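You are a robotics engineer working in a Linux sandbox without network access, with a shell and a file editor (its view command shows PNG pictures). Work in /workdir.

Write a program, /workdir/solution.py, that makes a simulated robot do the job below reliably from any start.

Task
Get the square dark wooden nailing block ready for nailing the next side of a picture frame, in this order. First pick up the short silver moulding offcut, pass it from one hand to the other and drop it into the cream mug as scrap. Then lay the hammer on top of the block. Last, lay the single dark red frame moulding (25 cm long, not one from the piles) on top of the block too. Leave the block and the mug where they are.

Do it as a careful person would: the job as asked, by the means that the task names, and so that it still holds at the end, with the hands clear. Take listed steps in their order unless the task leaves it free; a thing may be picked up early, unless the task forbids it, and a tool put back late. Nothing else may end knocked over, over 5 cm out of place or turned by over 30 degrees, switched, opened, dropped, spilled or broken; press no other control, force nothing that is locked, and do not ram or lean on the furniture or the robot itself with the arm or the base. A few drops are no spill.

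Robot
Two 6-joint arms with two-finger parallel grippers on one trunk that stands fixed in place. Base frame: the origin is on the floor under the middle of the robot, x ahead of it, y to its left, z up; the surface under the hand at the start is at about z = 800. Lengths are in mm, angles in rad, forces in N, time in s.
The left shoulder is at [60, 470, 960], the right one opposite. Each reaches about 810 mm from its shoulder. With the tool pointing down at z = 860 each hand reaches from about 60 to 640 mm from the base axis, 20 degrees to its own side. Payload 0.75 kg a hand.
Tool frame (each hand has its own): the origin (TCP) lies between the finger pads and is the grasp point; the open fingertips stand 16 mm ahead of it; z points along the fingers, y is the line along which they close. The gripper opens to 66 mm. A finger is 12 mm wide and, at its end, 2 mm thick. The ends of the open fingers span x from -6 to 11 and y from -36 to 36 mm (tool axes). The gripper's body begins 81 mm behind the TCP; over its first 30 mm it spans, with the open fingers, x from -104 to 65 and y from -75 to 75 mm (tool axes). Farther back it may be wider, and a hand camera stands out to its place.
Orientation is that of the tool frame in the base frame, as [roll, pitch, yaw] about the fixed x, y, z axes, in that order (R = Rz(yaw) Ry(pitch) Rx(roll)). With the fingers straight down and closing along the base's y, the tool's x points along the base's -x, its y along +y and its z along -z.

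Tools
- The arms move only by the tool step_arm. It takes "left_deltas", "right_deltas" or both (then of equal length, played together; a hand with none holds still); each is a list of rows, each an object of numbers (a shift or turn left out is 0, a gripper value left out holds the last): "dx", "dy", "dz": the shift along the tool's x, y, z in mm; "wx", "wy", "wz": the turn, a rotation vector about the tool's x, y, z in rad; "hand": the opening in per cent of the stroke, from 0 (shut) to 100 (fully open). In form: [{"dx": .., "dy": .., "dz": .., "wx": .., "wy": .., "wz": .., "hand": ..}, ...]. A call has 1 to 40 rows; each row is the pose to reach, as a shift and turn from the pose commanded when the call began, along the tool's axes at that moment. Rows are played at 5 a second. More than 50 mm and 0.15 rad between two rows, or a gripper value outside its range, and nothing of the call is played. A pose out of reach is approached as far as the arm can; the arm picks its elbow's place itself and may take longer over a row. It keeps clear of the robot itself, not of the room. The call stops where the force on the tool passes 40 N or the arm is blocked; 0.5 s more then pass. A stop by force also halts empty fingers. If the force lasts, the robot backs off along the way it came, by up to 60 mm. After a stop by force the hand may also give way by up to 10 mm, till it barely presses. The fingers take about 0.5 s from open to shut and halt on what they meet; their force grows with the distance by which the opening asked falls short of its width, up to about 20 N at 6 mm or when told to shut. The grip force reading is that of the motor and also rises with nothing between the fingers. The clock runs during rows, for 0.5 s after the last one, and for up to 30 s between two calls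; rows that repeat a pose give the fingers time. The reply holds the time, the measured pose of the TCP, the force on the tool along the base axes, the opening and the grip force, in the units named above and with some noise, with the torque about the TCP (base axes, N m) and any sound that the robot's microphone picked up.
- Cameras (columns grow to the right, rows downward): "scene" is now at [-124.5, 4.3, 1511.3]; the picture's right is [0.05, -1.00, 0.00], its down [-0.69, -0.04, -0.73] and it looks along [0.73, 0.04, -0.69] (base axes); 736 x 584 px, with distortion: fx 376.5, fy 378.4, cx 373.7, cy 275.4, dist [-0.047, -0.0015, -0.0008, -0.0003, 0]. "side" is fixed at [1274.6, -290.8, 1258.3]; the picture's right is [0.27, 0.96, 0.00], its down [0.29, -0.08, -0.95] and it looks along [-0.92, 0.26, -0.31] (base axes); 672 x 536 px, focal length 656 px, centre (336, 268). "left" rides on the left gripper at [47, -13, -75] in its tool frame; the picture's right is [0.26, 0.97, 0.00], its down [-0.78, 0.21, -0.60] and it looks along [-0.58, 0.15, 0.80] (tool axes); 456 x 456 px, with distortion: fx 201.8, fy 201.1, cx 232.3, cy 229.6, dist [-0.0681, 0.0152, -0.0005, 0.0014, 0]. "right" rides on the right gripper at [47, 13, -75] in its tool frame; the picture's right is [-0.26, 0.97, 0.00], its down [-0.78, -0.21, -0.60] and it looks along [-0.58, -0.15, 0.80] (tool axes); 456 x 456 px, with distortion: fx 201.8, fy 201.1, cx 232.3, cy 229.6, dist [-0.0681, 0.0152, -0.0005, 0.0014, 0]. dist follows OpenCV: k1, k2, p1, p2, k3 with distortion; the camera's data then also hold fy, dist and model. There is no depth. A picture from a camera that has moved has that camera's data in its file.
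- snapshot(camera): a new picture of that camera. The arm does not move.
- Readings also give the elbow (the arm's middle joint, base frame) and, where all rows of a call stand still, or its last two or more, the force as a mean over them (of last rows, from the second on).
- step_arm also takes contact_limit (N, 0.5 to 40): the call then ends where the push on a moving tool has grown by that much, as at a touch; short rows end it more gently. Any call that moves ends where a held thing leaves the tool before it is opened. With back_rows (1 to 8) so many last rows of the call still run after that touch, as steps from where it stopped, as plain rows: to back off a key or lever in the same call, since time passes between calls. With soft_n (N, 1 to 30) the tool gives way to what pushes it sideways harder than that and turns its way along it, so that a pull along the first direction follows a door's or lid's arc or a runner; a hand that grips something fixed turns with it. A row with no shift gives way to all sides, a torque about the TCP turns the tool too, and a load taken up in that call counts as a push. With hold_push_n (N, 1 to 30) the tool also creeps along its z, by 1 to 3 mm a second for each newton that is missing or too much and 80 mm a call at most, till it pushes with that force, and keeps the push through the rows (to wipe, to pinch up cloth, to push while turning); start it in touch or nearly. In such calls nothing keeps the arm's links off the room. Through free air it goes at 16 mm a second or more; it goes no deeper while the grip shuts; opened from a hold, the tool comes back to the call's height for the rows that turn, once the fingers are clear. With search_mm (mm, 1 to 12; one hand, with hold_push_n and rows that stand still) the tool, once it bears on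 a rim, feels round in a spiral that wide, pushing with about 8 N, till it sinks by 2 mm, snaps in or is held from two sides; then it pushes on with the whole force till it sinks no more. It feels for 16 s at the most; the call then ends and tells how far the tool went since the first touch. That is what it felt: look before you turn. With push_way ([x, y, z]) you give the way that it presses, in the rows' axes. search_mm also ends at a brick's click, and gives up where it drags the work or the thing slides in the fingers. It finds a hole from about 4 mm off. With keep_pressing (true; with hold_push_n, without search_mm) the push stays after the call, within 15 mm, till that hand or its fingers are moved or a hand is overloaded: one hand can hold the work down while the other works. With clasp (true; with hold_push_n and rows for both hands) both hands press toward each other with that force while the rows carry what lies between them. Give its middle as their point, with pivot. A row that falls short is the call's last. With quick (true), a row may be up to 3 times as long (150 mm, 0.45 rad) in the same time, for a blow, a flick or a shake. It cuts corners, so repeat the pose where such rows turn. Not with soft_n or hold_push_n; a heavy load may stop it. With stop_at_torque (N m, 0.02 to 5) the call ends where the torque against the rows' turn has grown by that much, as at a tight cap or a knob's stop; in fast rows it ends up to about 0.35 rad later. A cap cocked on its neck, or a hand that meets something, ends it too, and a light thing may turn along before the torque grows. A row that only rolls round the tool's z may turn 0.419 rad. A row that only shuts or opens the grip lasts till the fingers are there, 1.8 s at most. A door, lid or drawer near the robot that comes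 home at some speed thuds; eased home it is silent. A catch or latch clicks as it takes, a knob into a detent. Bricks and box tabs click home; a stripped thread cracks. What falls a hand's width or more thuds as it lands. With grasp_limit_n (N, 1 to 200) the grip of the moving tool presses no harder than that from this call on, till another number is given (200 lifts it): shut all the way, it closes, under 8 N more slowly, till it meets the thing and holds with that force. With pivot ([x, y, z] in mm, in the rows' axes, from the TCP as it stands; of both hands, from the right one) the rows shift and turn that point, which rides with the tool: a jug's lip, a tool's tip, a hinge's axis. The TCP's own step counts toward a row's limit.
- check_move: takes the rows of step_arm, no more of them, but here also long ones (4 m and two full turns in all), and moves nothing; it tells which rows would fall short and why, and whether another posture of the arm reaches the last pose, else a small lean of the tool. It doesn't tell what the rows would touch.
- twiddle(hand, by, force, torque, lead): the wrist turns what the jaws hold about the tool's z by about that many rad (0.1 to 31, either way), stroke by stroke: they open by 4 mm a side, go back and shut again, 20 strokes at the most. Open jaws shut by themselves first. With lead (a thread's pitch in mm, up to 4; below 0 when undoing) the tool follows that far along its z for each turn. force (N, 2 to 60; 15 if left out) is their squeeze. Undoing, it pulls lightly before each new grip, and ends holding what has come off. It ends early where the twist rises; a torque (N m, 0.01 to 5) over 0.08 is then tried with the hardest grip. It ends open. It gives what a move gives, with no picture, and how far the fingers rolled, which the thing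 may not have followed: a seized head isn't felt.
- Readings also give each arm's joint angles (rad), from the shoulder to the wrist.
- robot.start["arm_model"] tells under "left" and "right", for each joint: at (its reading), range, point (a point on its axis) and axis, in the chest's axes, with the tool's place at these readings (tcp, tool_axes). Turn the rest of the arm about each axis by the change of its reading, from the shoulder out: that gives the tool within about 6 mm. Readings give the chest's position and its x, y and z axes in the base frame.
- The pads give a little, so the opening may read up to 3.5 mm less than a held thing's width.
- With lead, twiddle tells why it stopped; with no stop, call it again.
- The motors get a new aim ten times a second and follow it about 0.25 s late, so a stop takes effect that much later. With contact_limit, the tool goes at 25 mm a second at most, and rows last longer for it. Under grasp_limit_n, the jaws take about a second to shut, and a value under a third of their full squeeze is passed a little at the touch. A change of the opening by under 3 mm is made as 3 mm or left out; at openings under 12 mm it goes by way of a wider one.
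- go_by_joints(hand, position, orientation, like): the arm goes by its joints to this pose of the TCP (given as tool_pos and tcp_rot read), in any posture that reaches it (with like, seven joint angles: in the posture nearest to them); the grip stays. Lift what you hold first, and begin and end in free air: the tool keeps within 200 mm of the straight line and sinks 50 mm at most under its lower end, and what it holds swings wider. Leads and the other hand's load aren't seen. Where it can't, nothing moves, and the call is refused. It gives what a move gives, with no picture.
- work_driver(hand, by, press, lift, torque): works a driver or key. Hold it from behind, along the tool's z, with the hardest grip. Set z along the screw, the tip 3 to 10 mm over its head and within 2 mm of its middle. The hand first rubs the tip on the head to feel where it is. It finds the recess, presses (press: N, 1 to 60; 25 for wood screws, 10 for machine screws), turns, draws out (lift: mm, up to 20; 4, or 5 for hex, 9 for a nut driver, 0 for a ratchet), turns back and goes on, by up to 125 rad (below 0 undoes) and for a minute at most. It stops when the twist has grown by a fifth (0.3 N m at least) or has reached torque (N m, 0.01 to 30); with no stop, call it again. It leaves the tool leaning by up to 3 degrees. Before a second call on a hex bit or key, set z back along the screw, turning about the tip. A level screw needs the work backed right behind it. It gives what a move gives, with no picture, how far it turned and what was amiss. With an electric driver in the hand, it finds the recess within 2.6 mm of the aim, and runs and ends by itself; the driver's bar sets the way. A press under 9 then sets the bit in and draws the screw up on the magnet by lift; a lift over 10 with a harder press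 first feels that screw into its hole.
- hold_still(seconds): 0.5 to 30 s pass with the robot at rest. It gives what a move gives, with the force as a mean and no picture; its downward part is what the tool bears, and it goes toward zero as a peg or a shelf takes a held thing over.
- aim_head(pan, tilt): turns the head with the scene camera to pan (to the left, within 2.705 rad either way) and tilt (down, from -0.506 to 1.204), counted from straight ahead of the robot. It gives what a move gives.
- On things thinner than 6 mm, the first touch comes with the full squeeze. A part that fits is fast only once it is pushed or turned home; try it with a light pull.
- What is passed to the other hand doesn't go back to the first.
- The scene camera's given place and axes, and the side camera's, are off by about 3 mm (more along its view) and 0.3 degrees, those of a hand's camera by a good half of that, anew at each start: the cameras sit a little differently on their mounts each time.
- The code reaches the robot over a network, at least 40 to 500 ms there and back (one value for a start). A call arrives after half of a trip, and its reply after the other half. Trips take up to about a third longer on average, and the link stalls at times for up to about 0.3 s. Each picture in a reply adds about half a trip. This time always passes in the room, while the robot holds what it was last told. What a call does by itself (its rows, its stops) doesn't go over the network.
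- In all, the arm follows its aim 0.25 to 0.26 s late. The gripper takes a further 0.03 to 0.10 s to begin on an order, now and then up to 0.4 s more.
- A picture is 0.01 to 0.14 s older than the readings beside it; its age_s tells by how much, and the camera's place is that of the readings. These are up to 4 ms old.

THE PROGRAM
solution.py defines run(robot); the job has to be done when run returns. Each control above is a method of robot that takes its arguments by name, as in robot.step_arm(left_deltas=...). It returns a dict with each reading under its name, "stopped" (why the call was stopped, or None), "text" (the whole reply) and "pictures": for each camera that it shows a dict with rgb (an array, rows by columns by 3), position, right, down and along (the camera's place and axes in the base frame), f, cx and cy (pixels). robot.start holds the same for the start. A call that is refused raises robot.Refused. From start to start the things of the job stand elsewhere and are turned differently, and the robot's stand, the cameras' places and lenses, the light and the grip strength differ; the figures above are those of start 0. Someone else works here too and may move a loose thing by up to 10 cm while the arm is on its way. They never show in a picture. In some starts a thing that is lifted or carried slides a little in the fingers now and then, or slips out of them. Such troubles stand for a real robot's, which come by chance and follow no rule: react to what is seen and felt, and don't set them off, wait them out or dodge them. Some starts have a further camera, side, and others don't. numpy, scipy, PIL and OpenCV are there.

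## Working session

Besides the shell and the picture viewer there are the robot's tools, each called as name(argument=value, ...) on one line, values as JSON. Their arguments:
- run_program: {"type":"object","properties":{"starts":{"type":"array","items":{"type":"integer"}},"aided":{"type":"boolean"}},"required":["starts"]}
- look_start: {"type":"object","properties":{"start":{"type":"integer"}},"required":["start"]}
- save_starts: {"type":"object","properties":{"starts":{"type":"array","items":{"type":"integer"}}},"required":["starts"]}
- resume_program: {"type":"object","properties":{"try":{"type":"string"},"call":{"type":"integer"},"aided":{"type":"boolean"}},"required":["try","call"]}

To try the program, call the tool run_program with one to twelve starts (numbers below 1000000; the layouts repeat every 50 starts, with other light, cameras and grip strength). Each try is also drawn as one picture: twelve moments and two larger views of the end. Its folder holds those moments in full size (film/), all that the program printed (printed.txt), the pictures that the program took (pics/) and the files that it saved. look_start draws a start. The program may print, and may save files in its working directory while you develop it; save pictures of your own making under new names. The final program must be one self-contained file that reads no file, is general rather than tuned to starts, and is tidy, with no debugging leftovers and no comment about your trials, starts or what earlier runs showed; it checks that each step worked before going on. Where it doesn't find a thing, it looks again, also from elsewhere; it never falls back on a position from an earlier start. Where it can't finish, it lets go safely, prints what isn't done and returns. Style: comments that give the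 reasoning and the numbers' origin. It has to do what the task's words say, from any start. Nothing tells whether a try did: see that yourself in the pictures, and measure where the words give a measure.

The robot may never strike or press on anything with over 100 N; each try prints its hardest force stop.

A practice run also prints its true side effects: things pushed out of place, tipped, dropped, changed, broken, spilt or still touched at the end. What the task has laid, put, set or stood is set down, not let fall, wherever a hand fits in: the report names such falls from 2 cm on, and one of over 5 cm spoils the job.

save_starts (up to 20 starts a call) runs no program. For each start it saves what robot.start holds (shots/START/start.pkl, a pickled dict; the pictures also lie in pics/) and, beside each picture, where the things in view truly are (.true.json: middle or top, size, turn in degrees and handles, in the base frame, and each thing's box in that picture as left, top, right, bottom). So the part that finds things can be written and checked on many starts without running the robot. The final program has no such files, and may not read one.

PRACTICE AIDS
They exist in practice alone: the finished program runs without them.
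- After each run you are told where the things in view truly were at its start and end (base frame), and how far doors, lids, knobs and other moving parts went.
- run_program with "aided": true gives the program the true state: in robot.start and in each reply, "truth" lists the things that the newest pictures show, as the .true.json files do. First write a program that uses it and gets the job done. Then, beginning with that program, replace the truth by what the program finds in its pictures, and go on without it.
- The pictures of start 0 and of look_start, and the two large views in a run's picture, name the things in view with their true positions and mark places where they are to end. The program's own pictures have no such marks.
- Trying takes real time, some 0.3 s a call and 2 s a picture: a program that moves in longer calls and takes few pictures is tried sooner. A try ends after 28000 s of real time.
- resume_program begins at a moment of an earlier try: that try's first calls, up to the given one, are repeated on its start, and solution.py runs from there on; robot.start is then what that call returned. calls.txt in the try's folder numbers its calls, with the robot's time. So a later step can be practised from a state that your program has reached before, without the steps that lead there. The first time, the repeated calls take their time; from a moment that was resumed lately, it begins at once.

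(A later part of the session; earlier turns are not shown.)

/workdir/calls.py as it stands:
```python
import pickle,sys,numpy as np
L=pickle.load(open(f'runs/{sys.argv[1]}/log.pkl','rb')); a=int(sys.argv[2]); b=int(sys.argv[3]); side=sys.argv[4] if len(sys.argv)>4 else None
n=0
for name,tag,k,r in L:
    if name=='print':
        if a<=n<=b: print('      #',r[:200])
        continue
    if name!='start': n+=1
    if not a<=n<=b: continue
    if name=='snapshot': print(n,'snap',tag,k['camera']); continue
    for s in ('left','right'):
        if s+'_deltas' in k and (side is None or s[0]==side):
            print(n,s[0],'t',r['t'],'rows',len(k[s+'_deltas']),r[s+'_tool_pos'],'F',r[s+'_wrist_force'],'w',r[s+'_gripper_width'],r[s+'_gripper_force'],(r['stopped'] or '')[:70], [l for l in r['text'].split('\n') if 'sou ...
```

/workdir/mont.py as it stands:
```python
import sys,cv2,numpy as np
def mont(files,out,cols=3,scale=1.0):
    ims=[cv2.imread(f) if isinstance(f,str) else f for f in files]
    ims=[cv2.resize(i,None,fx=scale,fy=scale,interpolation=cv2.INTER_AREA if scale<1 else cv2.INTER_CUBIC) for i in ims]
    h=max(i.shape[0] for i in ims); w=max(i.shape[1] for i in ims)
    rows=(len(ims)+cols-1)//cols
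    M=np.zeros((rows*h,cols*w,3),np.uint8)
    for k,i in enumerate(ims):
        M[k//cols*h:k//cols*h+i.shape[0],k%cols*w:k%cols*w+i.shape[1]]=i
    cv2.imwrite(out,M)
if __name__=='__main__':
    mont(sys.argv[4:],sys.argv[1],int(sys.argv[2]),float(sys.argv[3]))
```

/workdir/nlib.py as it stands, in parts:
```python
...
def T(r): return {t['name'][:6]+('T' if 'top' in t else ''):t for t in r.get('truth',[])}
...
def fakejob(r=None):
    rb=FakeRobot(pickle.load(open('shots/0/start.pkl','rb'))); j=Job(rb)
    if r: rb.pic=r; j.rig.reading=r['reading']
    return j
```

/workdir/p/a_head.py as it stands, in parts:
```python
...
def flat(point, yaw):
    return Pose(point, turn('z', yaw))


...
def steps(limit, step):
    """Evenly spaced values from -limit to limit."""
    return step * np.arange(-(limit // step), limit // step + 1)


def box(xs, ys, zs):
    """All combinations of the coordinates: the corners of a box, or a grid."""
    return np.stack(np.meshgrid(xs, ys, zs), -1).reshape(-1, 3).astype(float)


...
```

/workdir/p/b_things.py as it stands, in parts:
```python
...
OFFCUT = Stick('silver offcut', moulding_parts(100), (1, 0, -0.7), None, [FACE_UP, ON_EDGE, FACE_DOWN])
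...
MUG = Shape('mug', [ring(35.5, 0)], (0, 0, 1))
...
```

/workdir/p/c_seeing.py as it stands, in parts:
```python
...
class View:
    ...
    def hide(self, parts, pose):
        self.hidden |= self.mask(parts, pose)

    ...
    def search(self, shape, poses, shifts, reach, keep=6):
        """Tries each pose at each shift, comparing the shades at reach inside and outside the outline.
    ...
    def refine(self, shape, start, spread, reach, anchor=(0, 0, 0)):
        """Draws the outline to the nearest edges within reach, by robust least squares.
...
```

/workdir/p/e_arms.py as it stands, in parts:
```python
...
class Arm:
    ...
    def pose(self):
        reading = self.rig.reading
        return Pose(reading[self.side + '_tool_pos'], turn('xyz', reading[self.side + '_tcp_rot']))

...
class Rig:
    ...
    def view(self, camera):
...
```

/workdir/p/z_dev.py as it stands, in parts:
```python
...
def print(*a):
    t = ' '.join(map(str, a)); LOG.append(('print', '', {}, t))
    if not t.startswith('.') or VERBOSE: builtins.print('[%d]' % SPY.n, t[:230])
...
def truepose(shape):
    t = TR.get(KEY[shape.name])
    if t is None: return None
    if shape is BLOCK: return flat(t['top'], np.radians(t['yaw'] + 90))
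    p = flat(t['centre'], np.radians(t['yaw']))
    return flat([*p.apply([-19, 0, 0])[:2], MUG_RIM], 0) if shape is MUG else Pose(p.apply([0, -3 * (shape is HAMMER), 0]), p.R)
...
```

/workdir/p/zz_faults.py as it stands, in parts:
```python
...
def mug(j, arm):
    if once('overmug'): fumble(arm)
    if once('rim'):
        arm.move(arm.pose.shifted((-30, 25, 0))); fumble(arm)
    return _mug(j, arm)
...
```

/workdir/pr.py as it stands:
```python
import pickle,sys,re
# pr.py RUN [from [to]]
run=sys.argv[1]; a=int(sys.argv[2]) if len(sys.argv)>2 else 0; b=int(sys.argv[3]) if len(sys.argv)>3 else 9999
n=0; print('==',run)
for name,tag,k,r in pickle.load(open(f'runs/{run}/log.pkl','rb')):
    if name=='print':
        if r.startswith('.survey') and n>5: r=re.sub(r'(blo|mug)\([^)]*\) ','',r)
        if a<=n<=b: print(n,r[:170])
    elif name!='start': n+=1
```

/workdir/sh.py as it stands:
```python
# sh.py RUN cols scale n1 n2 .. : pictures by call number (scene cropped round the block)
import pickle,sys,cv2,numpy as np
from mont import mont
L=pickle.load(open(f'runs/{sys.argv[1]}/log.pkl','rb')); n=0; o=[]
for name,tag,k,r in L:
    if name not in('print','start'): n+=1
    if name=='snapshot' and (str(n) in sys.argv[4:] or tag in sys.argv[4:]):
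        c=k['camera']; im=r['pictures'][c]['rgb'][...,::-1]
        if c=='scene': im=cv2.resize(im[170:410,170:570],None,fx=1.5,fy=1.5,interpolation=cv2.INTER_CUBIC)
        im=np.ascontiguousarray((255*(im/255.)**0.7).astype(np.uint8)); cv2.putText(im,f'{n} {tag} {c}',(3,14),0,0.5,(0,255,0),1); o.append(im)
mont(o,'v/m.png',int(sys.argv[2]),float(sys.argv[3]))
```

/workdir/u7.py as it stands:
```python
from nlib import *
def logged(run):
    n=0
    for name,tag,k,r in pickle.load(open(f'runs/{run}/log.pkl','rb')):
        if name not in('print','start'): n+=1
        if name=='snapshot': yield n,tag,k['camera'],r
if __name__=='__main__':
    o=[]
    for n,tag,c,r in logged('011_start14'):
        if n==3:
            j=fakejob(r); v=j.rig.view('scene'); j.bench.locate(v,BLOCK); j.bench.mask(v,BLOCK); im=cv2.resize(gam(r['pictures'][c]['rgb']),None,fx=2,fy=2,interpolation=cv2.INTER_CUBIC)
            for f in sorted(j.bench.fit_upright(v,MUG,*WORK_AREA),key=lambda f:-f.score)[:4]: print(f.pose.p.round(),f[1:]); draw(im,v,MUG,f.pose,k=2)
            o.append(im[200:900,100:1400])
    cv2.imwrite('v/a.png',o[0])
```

View /workdir/v/m.png

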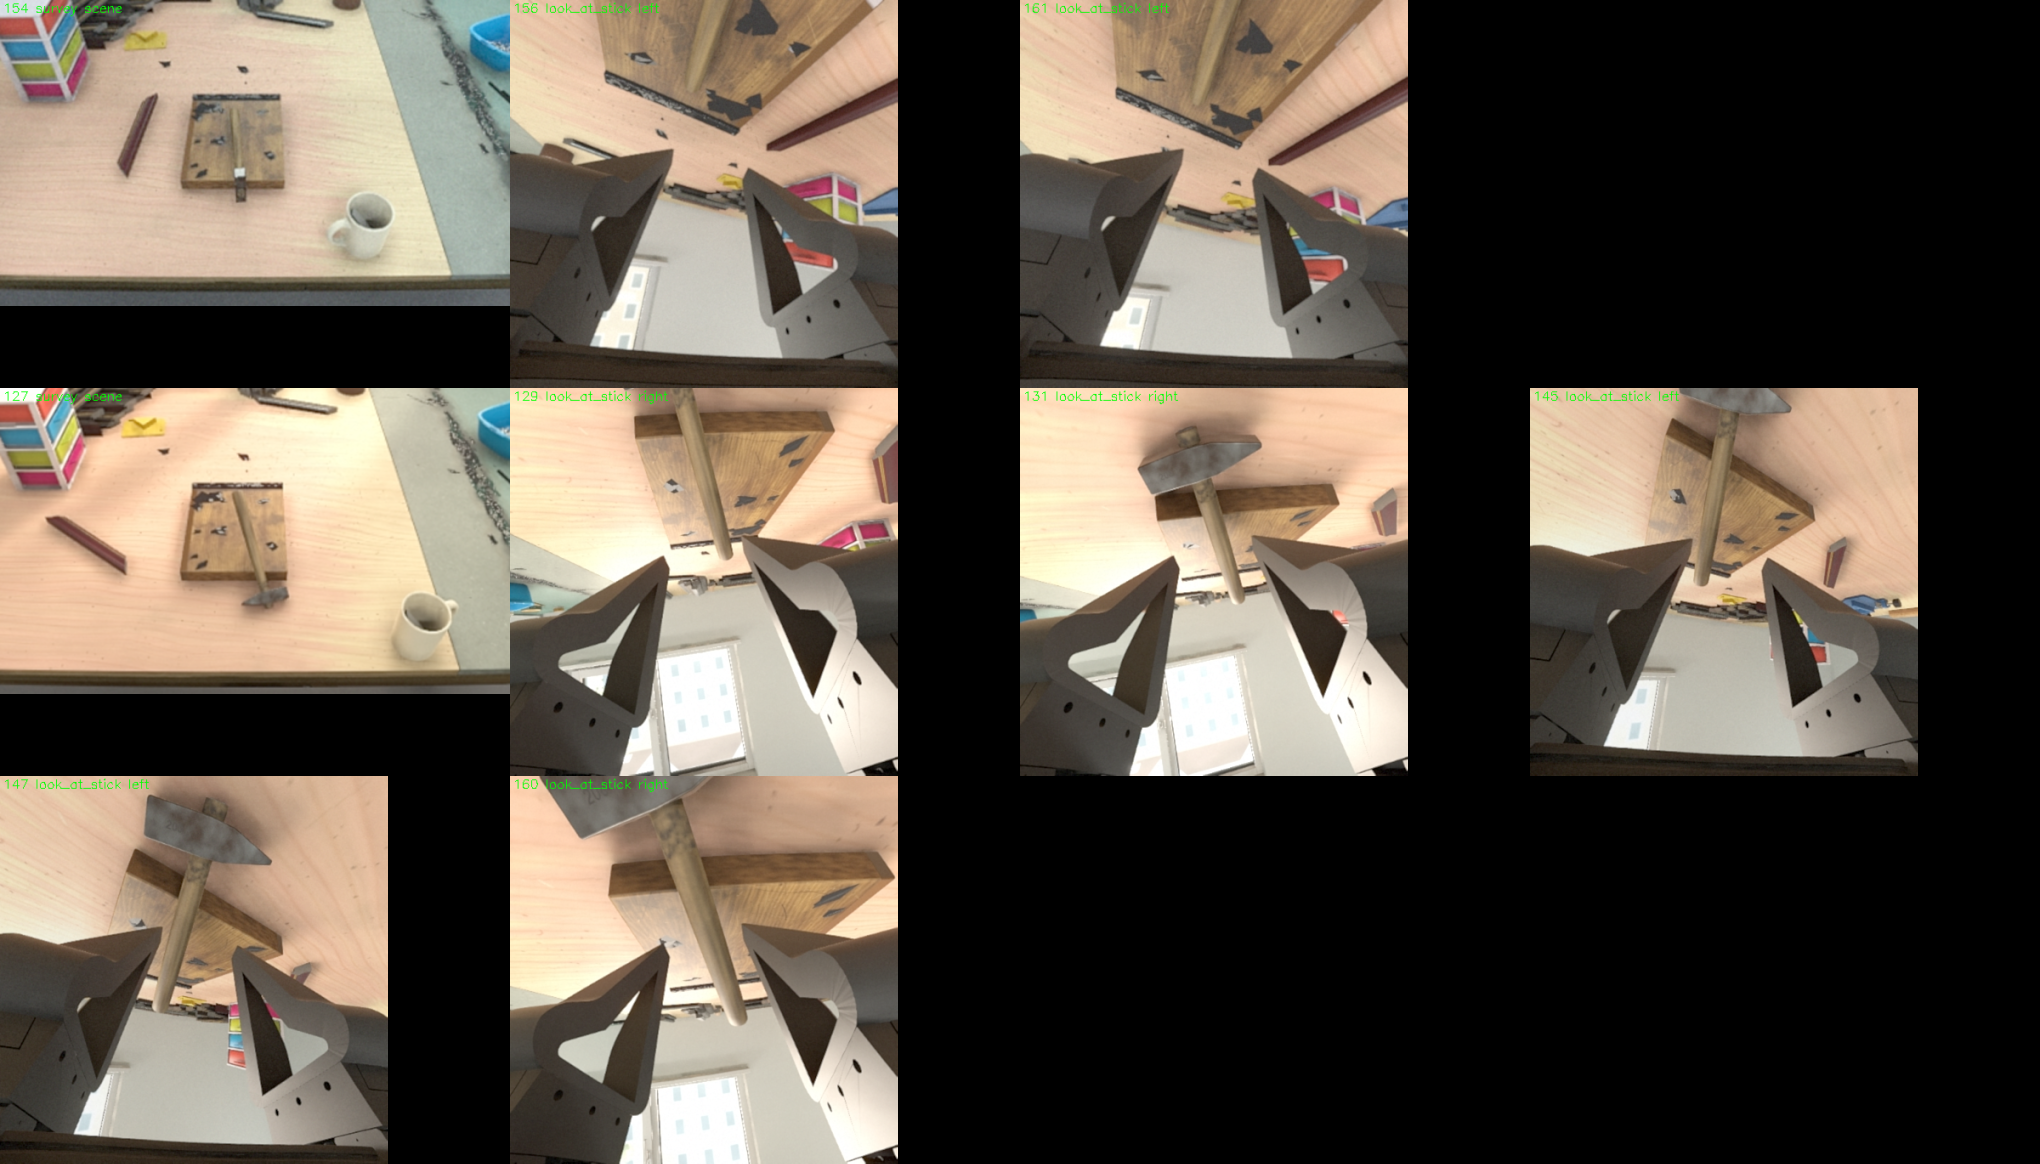

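```bash
cd /workdir && grep -h -B1 "slipped" runs/01[0-7]*/printed.txt | grep -v "^--" | cut -c1-110 | paste - - | sed 's/stopped in row//; s/the held thing left.*\t/\t/' | cut -c1-130; ls -d runs/01[0-7]* | wc -l; python pr.py 018_start64 50 125 | cut -c1-170; python pr.py 018_start70 46 211 | cut -c1-170
```

```text
[111] !! pick [' 10 (left hand): 	[111] Setback: the red moulding slipped in the left hand.
[15] !! pick [' 8 (left hand): 	[15] Setback: the silver offcut slipped in the left hand.
[32] !! pick [' 10 (left hand): 	[32] Setback: the silver offcut slipped in the left hand.
[18] !! hand_over [' 12 (left hand): 	[18] Setback: the silver offcut slipped in the left hand.
[77] !! pick [' 9 (right hand): 	[77] Setback: the hammer slipped in the right hand.
[117] !! pick [' 8 (left hand): 	[117] Setback: the red moulding slipped in the left hand.
[105] !! pick [' 9 (left hand): 	[105] Setback: the red moulding slipped in the left hand.
[84] !! pick [' 4 (right hand): 	[84] Setback: the hammer slipped in the right hand.
[16] !! pick [' 7 (left hand): 	[16] Setback: the silver offcut slipped in the left hand.
[94] !! pick [' 9 (right hand): 	[94] Setback: the hammer slipped in the right hand.
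44
== 018_start64
51 FAULT offcut
52 !! fumble ['heard: thud, thud']
53 .load [ 7. -0. 76.] q0.71/0.2
54 Setback: the silver offcut slipped in the right hand.
58 .survey red(5 -5 0 y-0 r0|t0) ham(-4 1 0 y-1 r0|t0) q0.98/1.0 q1.00/1.0 q0.51/1.0 q1.00/1.0 q1.00/1.0 mug False
64 .look sil(211 -450 800 y-65 r0|t180) q0.60/0.9
66 .look_at_stick setback ['q0.51/1.0']
66 .pick setback ['q0.51/1.0']
66 Setback: the silver offcut is not where it was seen.
70 .survey red(5 -5 0 y-0 r0|t0) ham(-4 1 0 y-1 r0|t0) q0.98/1.0 q1.00/1.0 q0.51/1.0 q1.00/1.0 q1.00/1.0 mug False
76 .look sil(216 -459 800 y-65 r0|t180) q0.65/0.8
78 .look_at_stick setback ['q0.51/1.0']
78 .pick setback ['q0.51/1.0']
78 Setback: the silver offcut is not where it was seen.
80 !! withdraw ['stops so far: 1, the hardest at 40 N', 'stopped in row 1 (right hand): the force on the tool passed its limit at 40 N (the readings are from after the']
83 .survey red(5 -5 0 y-0 r0|t0) ham(-4 1 0 y-1 r0|t0) q0.98/1.0 q1.00/1.0 q0.52/1.0 q1.00/1.0 q1.00/1.0 mug False
91 .look sil(216 -470 806 y-69 r90|t180) q0.65/1.0
93 .look_at_stick setback ['q0.56/1.0']
93 .pick setback ['q0.56/1.0']
93 Setback: the silver offcut is not where it was seen.
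97 .survey red(5 -5 0 y-0 r0|t0) ham(-4 1 0 y-1 r0|t0) q0.99/1.0 q1.00/1.0 q0.48/1.0 q1.00/1.0 q1.00/1.0 mug False
103 .look sil(209 -450 800 y-53 r0|t180) q0.66/0.6
105 .look_at_stick setback ['q0.57/1.0']
105 .pick setback ['q0.57/1.0']
105 Setback: the silver offcut is not where it was seen.
109 .survey red(5 -5 0 y-0 r0|t0) ham(-4 1 0 y-1 r0|t0) q0.98/1.0 q1.00/1.0 q0.48/1.0 q1.00/1.0 q1.00/1.0 mug False
115 .look_at_stick setback ['q0.58/0.9']
115 .pick setback ['q0.58/0.9']
115 Setback: the silver offcut is not where it was seen.
118 .survey red(5 -5 0 y-0 r0|t0) ham(-4 1 0 y-1 r0|t0) q0.98/1.0 q1.00/1.0 q0.51/1.0 q1.00/1.0 q1.00/1.0 mug False
123 Not done: the offcut from hand to hand and into the mug; the hammer onto the block; the moulding onto the block; the last check of the hammer.
123 t 243.0 cpu 56
== 018_start70
46 FAULT offcut
48 .load [ 7. -0. 76.] q0.80/0.2
49 Setback: the silver offcut slipped in the right hand.
53 .survey sil(-6 4 0 y-1 r180|t180) red(0 -7 0 y0 r0|t0) ham(8 4 0 y0 r0|t0) q0.96/1.0 q1.00/1.0 q0.39/1.0 q1.00/1.0 q1.00/1.0 q0.99/1.0 mug False
55 .look sil(-7 -4 0 y3 r180|t180) q1.00/0.9
57 .look sil(-5 0 0 y3 r180|t180) q1.00/1.0
59 .look sil(-3 3 0 y4 r180|t180) q0.99/1.0
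61 .look sil(-2 4 0 y4 r180|t180) q0.99/1.0
68 .sink True left 17 xy [1. 2.] Fz 9.4
70 !! pick ['stopped in row 8 (right hand): the held thing left the tool; the commanded pose is now the measured one']
70 .pick setback []
70 Setback: the silver offcut slipped in the right hand.
75 .survey sil(-6 4 0 y0 r180|t180) red(0 -7 0 y0 r0|t0) ham(8 4 0 y0 r0|t0) q0.96/1.0 q1.00/1.0 q0.38/1.0 q1.00/1.0 q1.00/1.0 q0.99/1.0 mug False
77 .look sil(-7 -4 0 y3 r180|t180) q1.00/0.9
79 .look sil(-5 0 0 y4 r180|t180) q0.98/1.0
81 .look sil(-3 4 0 y4 r180|t180) q0.99/1.0
83 .look sil(-2 5 0 y4 r180|t180) q0.99/1.0
87 .sink True left 17 xy [0. 2.] Fz 8.8
91 .lifted right w1 p30 r0 sil(-2 3 -3 y2 r180|t179) w 29.1
92 .load [-48.   2.  45.] q0.98/0.6
95 .mug False mug(-2 -9 -0 y0 r0|t0) sil(-1 5 -2 y5 r-48|t89) q1.00/0.3
97 .load [-57.   3.  58.] q0.87/0.6
100 .mug False mug(-2 -9 -0 y0 r0|t0) sil(-2 -1 -17 y95 r-65|t96) q1.00/0.2
102 .load [-58.   2.  57.] q0.94/0.6
105 .mug False mug(-2 -9 -0 y0 r0|t0) sil(-2 0 -18 y69 r-73|t95) q1.00/0.3
106 Setback: the offcut did not go into the mug.
122 .sink True left 61 xy [1. 2.] Fz 8.3
127 .survey sil(1 -10 0 y1 r90|t90) red(1 -7 0 y0 r0|t0) ham(8 4 0 y0 r0|t0) q0.96/1.0 q1.00/1.0 q0.38/1.0 q1.00/1.0 q1.00/1.0 q0.93/1.0 mug False
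129 .look sil(16 -6 0 y5 r90|t90) q0.93/1.0
131 .look sil(21 -0 0 y5 r90|t90) q0.88/1.0
134 .look sil(7 3 0 y5 r90|t90) q0.91/1.0
136 .look sil(20 6 0 y5 r90|t90) q0.78/1.0
141 .sink True left 20 xy [1. 2.] Fz 1.7
144 .sink True left 19 xy [0. 1.] Fz 3.0
148 .lifted right w1 p30 r-8 sil(22 6 4 y3 r90|t94) w 16.8
149 .load [-52.  -0.  38.] q0.75/0.6
150 !! drop_into_mug ['right hand out of reach, approached as far as the arm can: row 14 (row 14: joint 5 at its end (1 is at the sho']
152 .mug False mug(-2 -9 -0 y0 r0|t0) sil(6 -6 -16 y126 r-131|t89) q0.99/0.1
153 !! drop_into_mug ['right hand out of reach, approached as far as the arm can: row 6 (row 6: joint 5 at its end (1 is at the shoul']
153 Setback: an arm fell short.
167 .sink True left 48 xy [ 0. -1.] Fz 5.8
172 .survey sil(-6 -2 6 y-4 r90|t180) red(0 -7 0 y0 r0|t0) ham(8 4 0 y0 r0|t0) q0.96/1.0 q1.00/1.0 q0.38/1.0 q1.00/1.0 q1.00/1.0 q0.99/1.0 mug False
174 .look sil(2 -8 0 y4 r180|t180) q0.99/0.5
176 .look sil(-1 2 0 y5 r180|t180) q1.00/0.6
177 !! come_down ['stops so far: 1, the hardest at 52 N', 'stopped in row 5 (right hand): the force on the tool passed its limit at 52 N (the readings are from after the'
177 .pick setback ['q1.00/0.6']
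177 Setback: stopped in row 5 (right hand): the force on the tool passed its limit at 52 N (the readings are from after the stop); the commanded pose is now the measured 
181 .survey sil(-8 -2 6 y-0 r90|t180) red(0 -7 0 y0 r0|t0) ham(8 4 0 y0 r0|t0) q0.96/1.0 q1.00/1.0 q0.34/1.0 q1.00/1.0 q1.00/1.0 q0.99/1.0 mug False
183 .look sil(4 -9 0 y4 r180|t180) q1.00/0.8
185 .look sil(1 -1 0 y5 r180|t180) q1.00/0.9
190 .look sil(1 5 0 y6 r180|t180) q1.00/0.9
193 .look sil(6 5 0 y6 r180|t180) q0.98/1.0
200 .sink True left 20 xy [ 0. -1.] Fz -0.5
203 .sink True left 18 xy [-2. -3.] Fz -4.7
205 !! pick ['stops so far: 1, the hardest at 52 N', 'stopped in row 8 (right hand): the held thing left the tool; the commanded pose is now the measured one']
205 .pick setback []
205 Setback: the silver offcut slipped in the right hand.
210 .survey sil(-8 -5 0 y-2 r180|t180) red(0 -7 0 y0 r0|t0) ham(8 4 0 y0 r0|t0) q0.96/1.0 q1.00/1.0 q0.37/1.0 q1.00/1.0 q1.00/1.0 q0.99/1.0 mug False
211 Not done: the offcut from hand to hand and into the mug; the hammer onto the block; the moulding onto the block; the last check of the hammer.
211 t 335.6 cpu 43
```

```bash
cd /workdir && python sh.py 018_start70 4 0.85 53 92 95 100 105 127 134 152 172 176 190 210; python calls.py 018_start70 106 124 r | cut -c1-120;  python calls.py 018_start70 148 178 r | cut -c1-120
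```

```text
106 r t 185.1 rows 15 [325.8, -27.7, 1015.9] F [-18.9, -18.0, -5.6] w 29.0 32.0  []
      # Setback: the offcut did not go into the mug.
107 r t 186.1 rows 2 [324.5, -27.0, 1005.1] F [5.4, 4.5, 5.0] w 29.0 32.4  []
108 r t 187.5 rows 3 [323.9, -27.4, 995.8] F [-2.5, -1.7, 3.1] w 29.0 32.0  []
109 r t 188.6 rows 3 [325.1, -26.9, 984.5] F [3.5, 1.6, 5.9] w 29.0 32.5  []
110 r t 189.7 rows 2 [325.6, -28.1, 973.1] F [2.3, 2.9, 6.1] w 29.0 32.4  []
111 r t 190.6 rows 2 [326.9, -28.1, 962.6] F [3.4, 1.0, 4.7] w 29.0 32.8  []
112 r t 191.8 rows 3 [326.0, -28.5, 949.6] F [3.0, 1.5, 5.6] w 29.0 32.9  []
113 r t 192.8 rows 2 [326.8, -27.4, 938.8] F [3.5, 2.3, 5.2] w 29.0 32.8  []
114 r t 193.7 rows 2 [325.8, -28.0, 927.4] F [3.9, 2.5, 5.1] w 29.0 33.1  []
115 r t 194.7 rows 2 [326.6, -27.5, 915.1] F [1.8, 1.1, 5.1] w 29.0 32.7  []
116 r t 195.7 rows 2 [324.8, -28.4, 901.4] F [0.8, -0.3, 4.5] w 29.0 32.4  []
117 r t 196.8 rows 3 [325.0, -27.9, 889.4] F [-5.6, -4.7, 4.4] w 29.0 32.8  []
118 r t 198.0 rows 3 [326.4, -26.7, 877.9] F [0.2, 0.0, 4.0] w 29.0 32.7  []
119 r t 199.2 rows 3 [325.3, -27.5, 866.5] F [3.5, 2.5, 4.6] w 29.0 32.4  []
120 r t 200.3 rows 3 [326.4, -26.5, 861.4] F [-11.8, -13.8, 9.6] w 28.9 32.7  []
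121 r t 201.3 rows 2 [326.7, -26.3, 861.3] F [-12.8, -15.2, 15.9] w 28.9 32.2  []
122 r t 202.3 rows 2 [326.6, -26.2, 861.3] F [-13.4, -13.2, 8.3] w 28.9 31.9  []
      # .sink True left 61 xy [1. 2.] Fz 8.3
123 r t 203.4 rows 2 [325.8, -29.1, 852.8] F [-10.2, -10.8, 2.0] w 46.9 0.1  []
124 r t 206.0 rows 10 [325.2, -29.7, 943.3] F [5.4, 4.3, -7.0] w 46.9 0.1  []
148 snap inhand right
      # .lifted right w1 p30 r-8 sil(22 6 4 y3 r90|t94) w 16.8
149 snap look_at_load right
      # .load [-52.  -0.  38.] q0.75/0.6
150 r t 243.5 rows 22 [297.7, -72.8, 978.4] F [2.4, 3.9, 0.5] w 16.8 33.0  []
      # !! drop_into_mug ['right hand out of reach, approached as far as the arm can: row 14 (row 14: joint 5 at its end
151 r t 246.4 rows 12 [328.6, -342.2, 981.0] F [9.9, 13.1, -2.7] w 16.8 33.0  []
152 snap look_at_mug right
      # .mug False mug(-2 -9 -0 y0 r0|t0) sil(6 -6 -16 y126 r-131|t89) q0.99/0.1
153 r t 248.4 rows 14 [320.3, -240.2, 992.0] F [-9.9, -15.3, -1.4] w 16.8 33.3  []
      # !! drop_into_mug ['right hand out of reach, approached as far as the arm can: row 6 (row 6: joint 5 at its end (
      # Setback: an arm fell short.
154 r t 249.3 rows 2 [321.5, -238.2, 983.0] F [1.5, 1.5, 4.6] w 16.8 33.2  []
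155 r t 250.5 rows 3 [319.8, -239.1, 970.2] F [2.0, 3.0, 5.6] w 16.8 33.3  []
156 r t 251.5 rows 2 [320.2, -240.0, 959.1] F [1.7, 2.6, 5.5] w 16.8 32.6  []
157 r t 252.4 rows 2 [320.7, -239.4, 946.5] F [1.8, 2.2, 5.2] w 16.8 33.3  []
158 r t 253.4 rows 2 [320.1, -240.4, 934.7] F [1.3, 2.6, 5.0] w 16.8 32.8  []
159 r t 254.4 rows 2 [320.7, -240.6, 922.9] F [2.4, 2.9, 5.6] w 16.8 33.2  []
160 r t 255.3 rows 2 [321.0, -240.5, 911.2] F [3.2, 1.8, 4.0] w 16.8 33.0  []
161 r t 256.3 rows 2 [319.7, -240.1, 900.2] F [2.9, 2.7, 4.7] w 16.8 33.2  []
162 r t 257.3 rows 2 [320.5, -240.2, 888.8] F [1.4, 2.5, 5.4] w 16.8 33.0  []
163 r t 258.2 rows 2 [320.7, -240.0, 877.0] F [1.2, 4.1, 5.5] w 16.8 32.8  []
164 r t 259.2 rows 2 [320.7, -240.5, 865.5] F [1.8, 3.1, 4.3] w 16.8 32.7  []
165 r t 260.2 rows 2 [320.5, -240.4, 854.0] F [1.5, 2.5, 4.1] w 16.8 32.9  []
166 r t 261.1 rows 2 [320.5, -240.7, 847.8] F [-1.7, -2.0, 14.5] w 16.8 32.9  []
167 r t 262.1 rows 2 [320.4, -240.8, 847.8] F [1.9, 3.3, 5.8] w 16.8 33.1  []
      # .sink True left 48 xy [ 0. -1.] Fz 5.8
168 r t 263.3 rows 2 [320.4, -240.9, 847.7] F [-0.9, -0.4, 4.5] w 34.8 0.1  []
169 r t 265.9 rows 10 [318.1, -241.9, 949.5] F [-0.1, -0.9, -9.3] w 34.8 0.1  []
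170 r t 271.4 rows 25 [329.4, -473.8, 1079.1] F [2.1, 1.4, -3.7] w 65.8 0.1  []
172 snap survey scene
      # .survey blo(-2 -6 0 y1 r-0|tNone) mug(-1 -10 -0 y0 r0|t0) sil(-6 -2 6 y-4 r90|t180) red(0 -7 0 y0 r0|t0) ham(8 4
173 r t 279.8 rows 16 [274.8, -285.3, 971.5] F [-0.3, -1.4, 6.2] w 57.8 0.0  []
174 snap look_at_stick right
      # .look sil(2 -8 0 y4 r180|t180) q0.99/0.5
175 r t 282.3 rows 8 [286.6, -274.0, 904.5] F [-6.6, 2.8, 8.9] w 57.4 0.0  []
176 snap look_at_stick right
      # .look sil(-1 2 0 y5 r180|t180) q1.00/0.6
177 r t 284.1 rows 6 [292.7, -259.6, 899.5] F [-3.3, 1.3, -3.3] w 57.8 0.1 stopped in row 5 (right hand): the force on t
      # !! come_down ['stops so far: 1, the hardest at 52 N', 'stopped in row 5 (right hand): the force on the tool pass
      # .pick setback ['q1.00/0.6']
      # Setback: stopped in row 5 (right hand): the force on the tool passed its limit at 52 N (the readings are from af
178 r t 286.2 rows 6 [293.3, -263.1, 957.9] F [3.8, 0.4, -9.0] w 57.8 0.1  []
```

View /workdir/v/m.png

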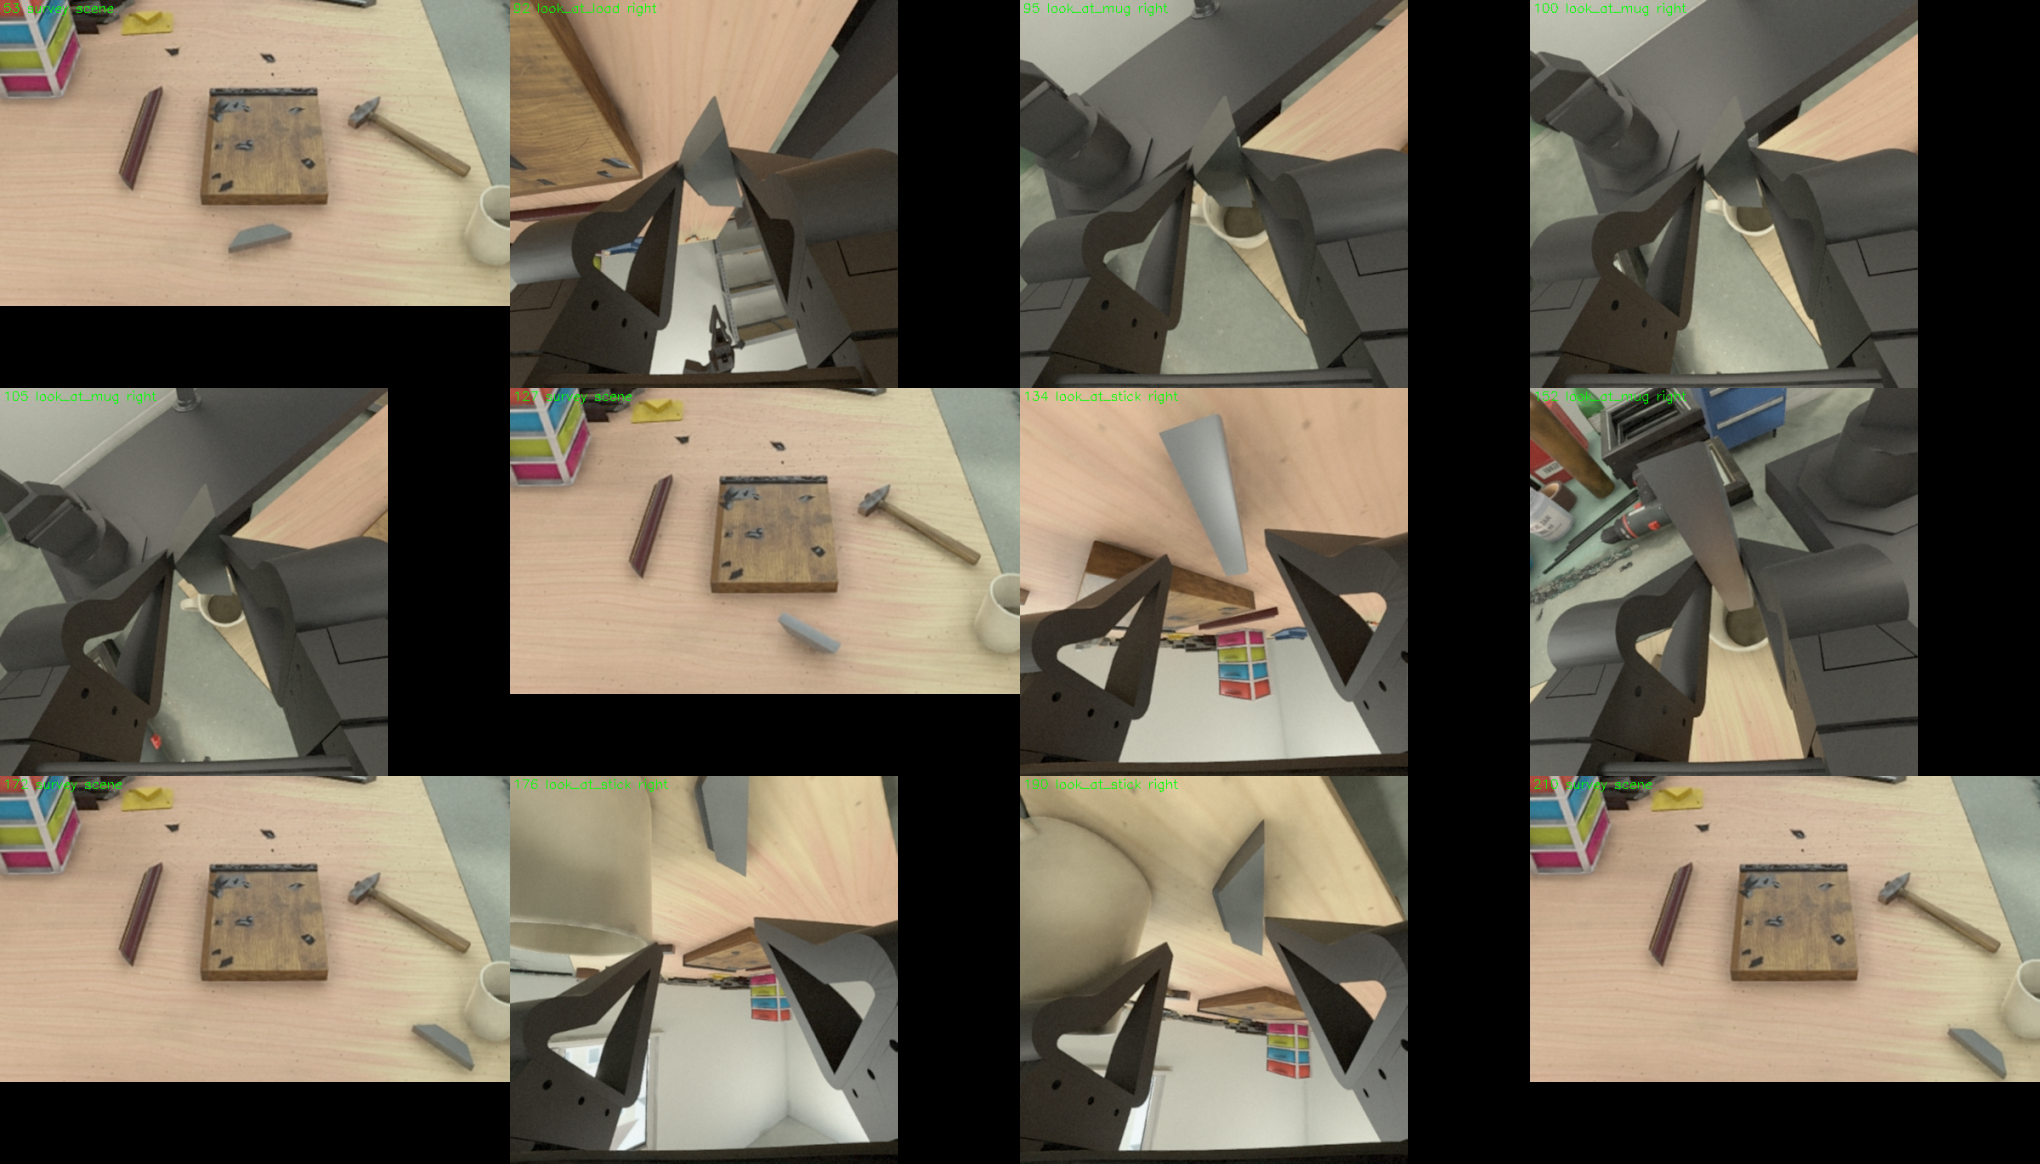

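```bash
cd /workdir && cat > u33.py <<'EOF'
from u28 import *
for run,ns,held in (('018_start70',(95,100,105,152),None),('018_start75',(109,114),None)):
  P={n:(tag,c,r) for n,tag,c,r in logged(run)}
  for n in ns:
    r=P[n][2]; j=fakejob(r); arm=j.rig.arms[1]; TR=T(r); mug=truepose(MUG,TR)
    v=j.rig.view('right'); o=truepose(OFFCUT,TR)
    v.hide([box((-16,16),(-16,16),(-54,54))],flat(o.p,0))
    F=[v.refine(MUG, f, (8, 8, 4, 0.04, 0.04, 0.01), 5) for f in v.search(MUG, [mug], box(steps(130, 2.5), steps(130, 2.5), (0,)), 2, keep=6)]
    print(run,n,*['%s q%.2f/%.2f s%.2f |'%((f.pose.p-mug.p).round(),f.quality,f.seen,f.score) for f in sorted(F,key=lambda f:-f.score)[:3]])
EOF
python u33.py
```

```text
018_start70 95 [-5. -3.  0.] q1.00/0.32 s0.80 | [-60. -47.  -1.] q0.81/0.17 s0.67 | [-90.  85.   0.] q0.55/0.36 s0.63 |
018_start70 100 [-3. -3. -0.] q1.00/0.17 s0.71 | [24. 77. -0.] q1.00/0.12 s0.68 | [-102.  101.   -0.] q0.46/0.60 s0.59 |
018_start70 105 [-2. -3.  0.] q1.00/0.20 s0.74 | [21. 96. -0.] q0.95/0.16 s0.70 | [ 2. 81.  0.] q1.00/0.12 s0.68 |
018_start70 152 [-11.   8.  -0.] q0.98/0.20 s0.72 | [101. -40.  -0.] q1.00/0.15 s0.70 | [ 81. -43.   0.] q1.00/0.12 s0.68 |
018_start75 109 [-1. -5.  0.] q1.00/0.28 s0.79 | [25.  7. -0.] q0.57/0.36 s0.63 | [-24.  90.   0.] q0.43/0.45 s0.57 |
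018_start75 114 [-0. -5. -1.] q1.00/0.39 s0.86 | [25.  4. -0.] q0.58/0.42 s0.64 | [72.  7. -0.] q0.42/0.45 s0.56 |
```

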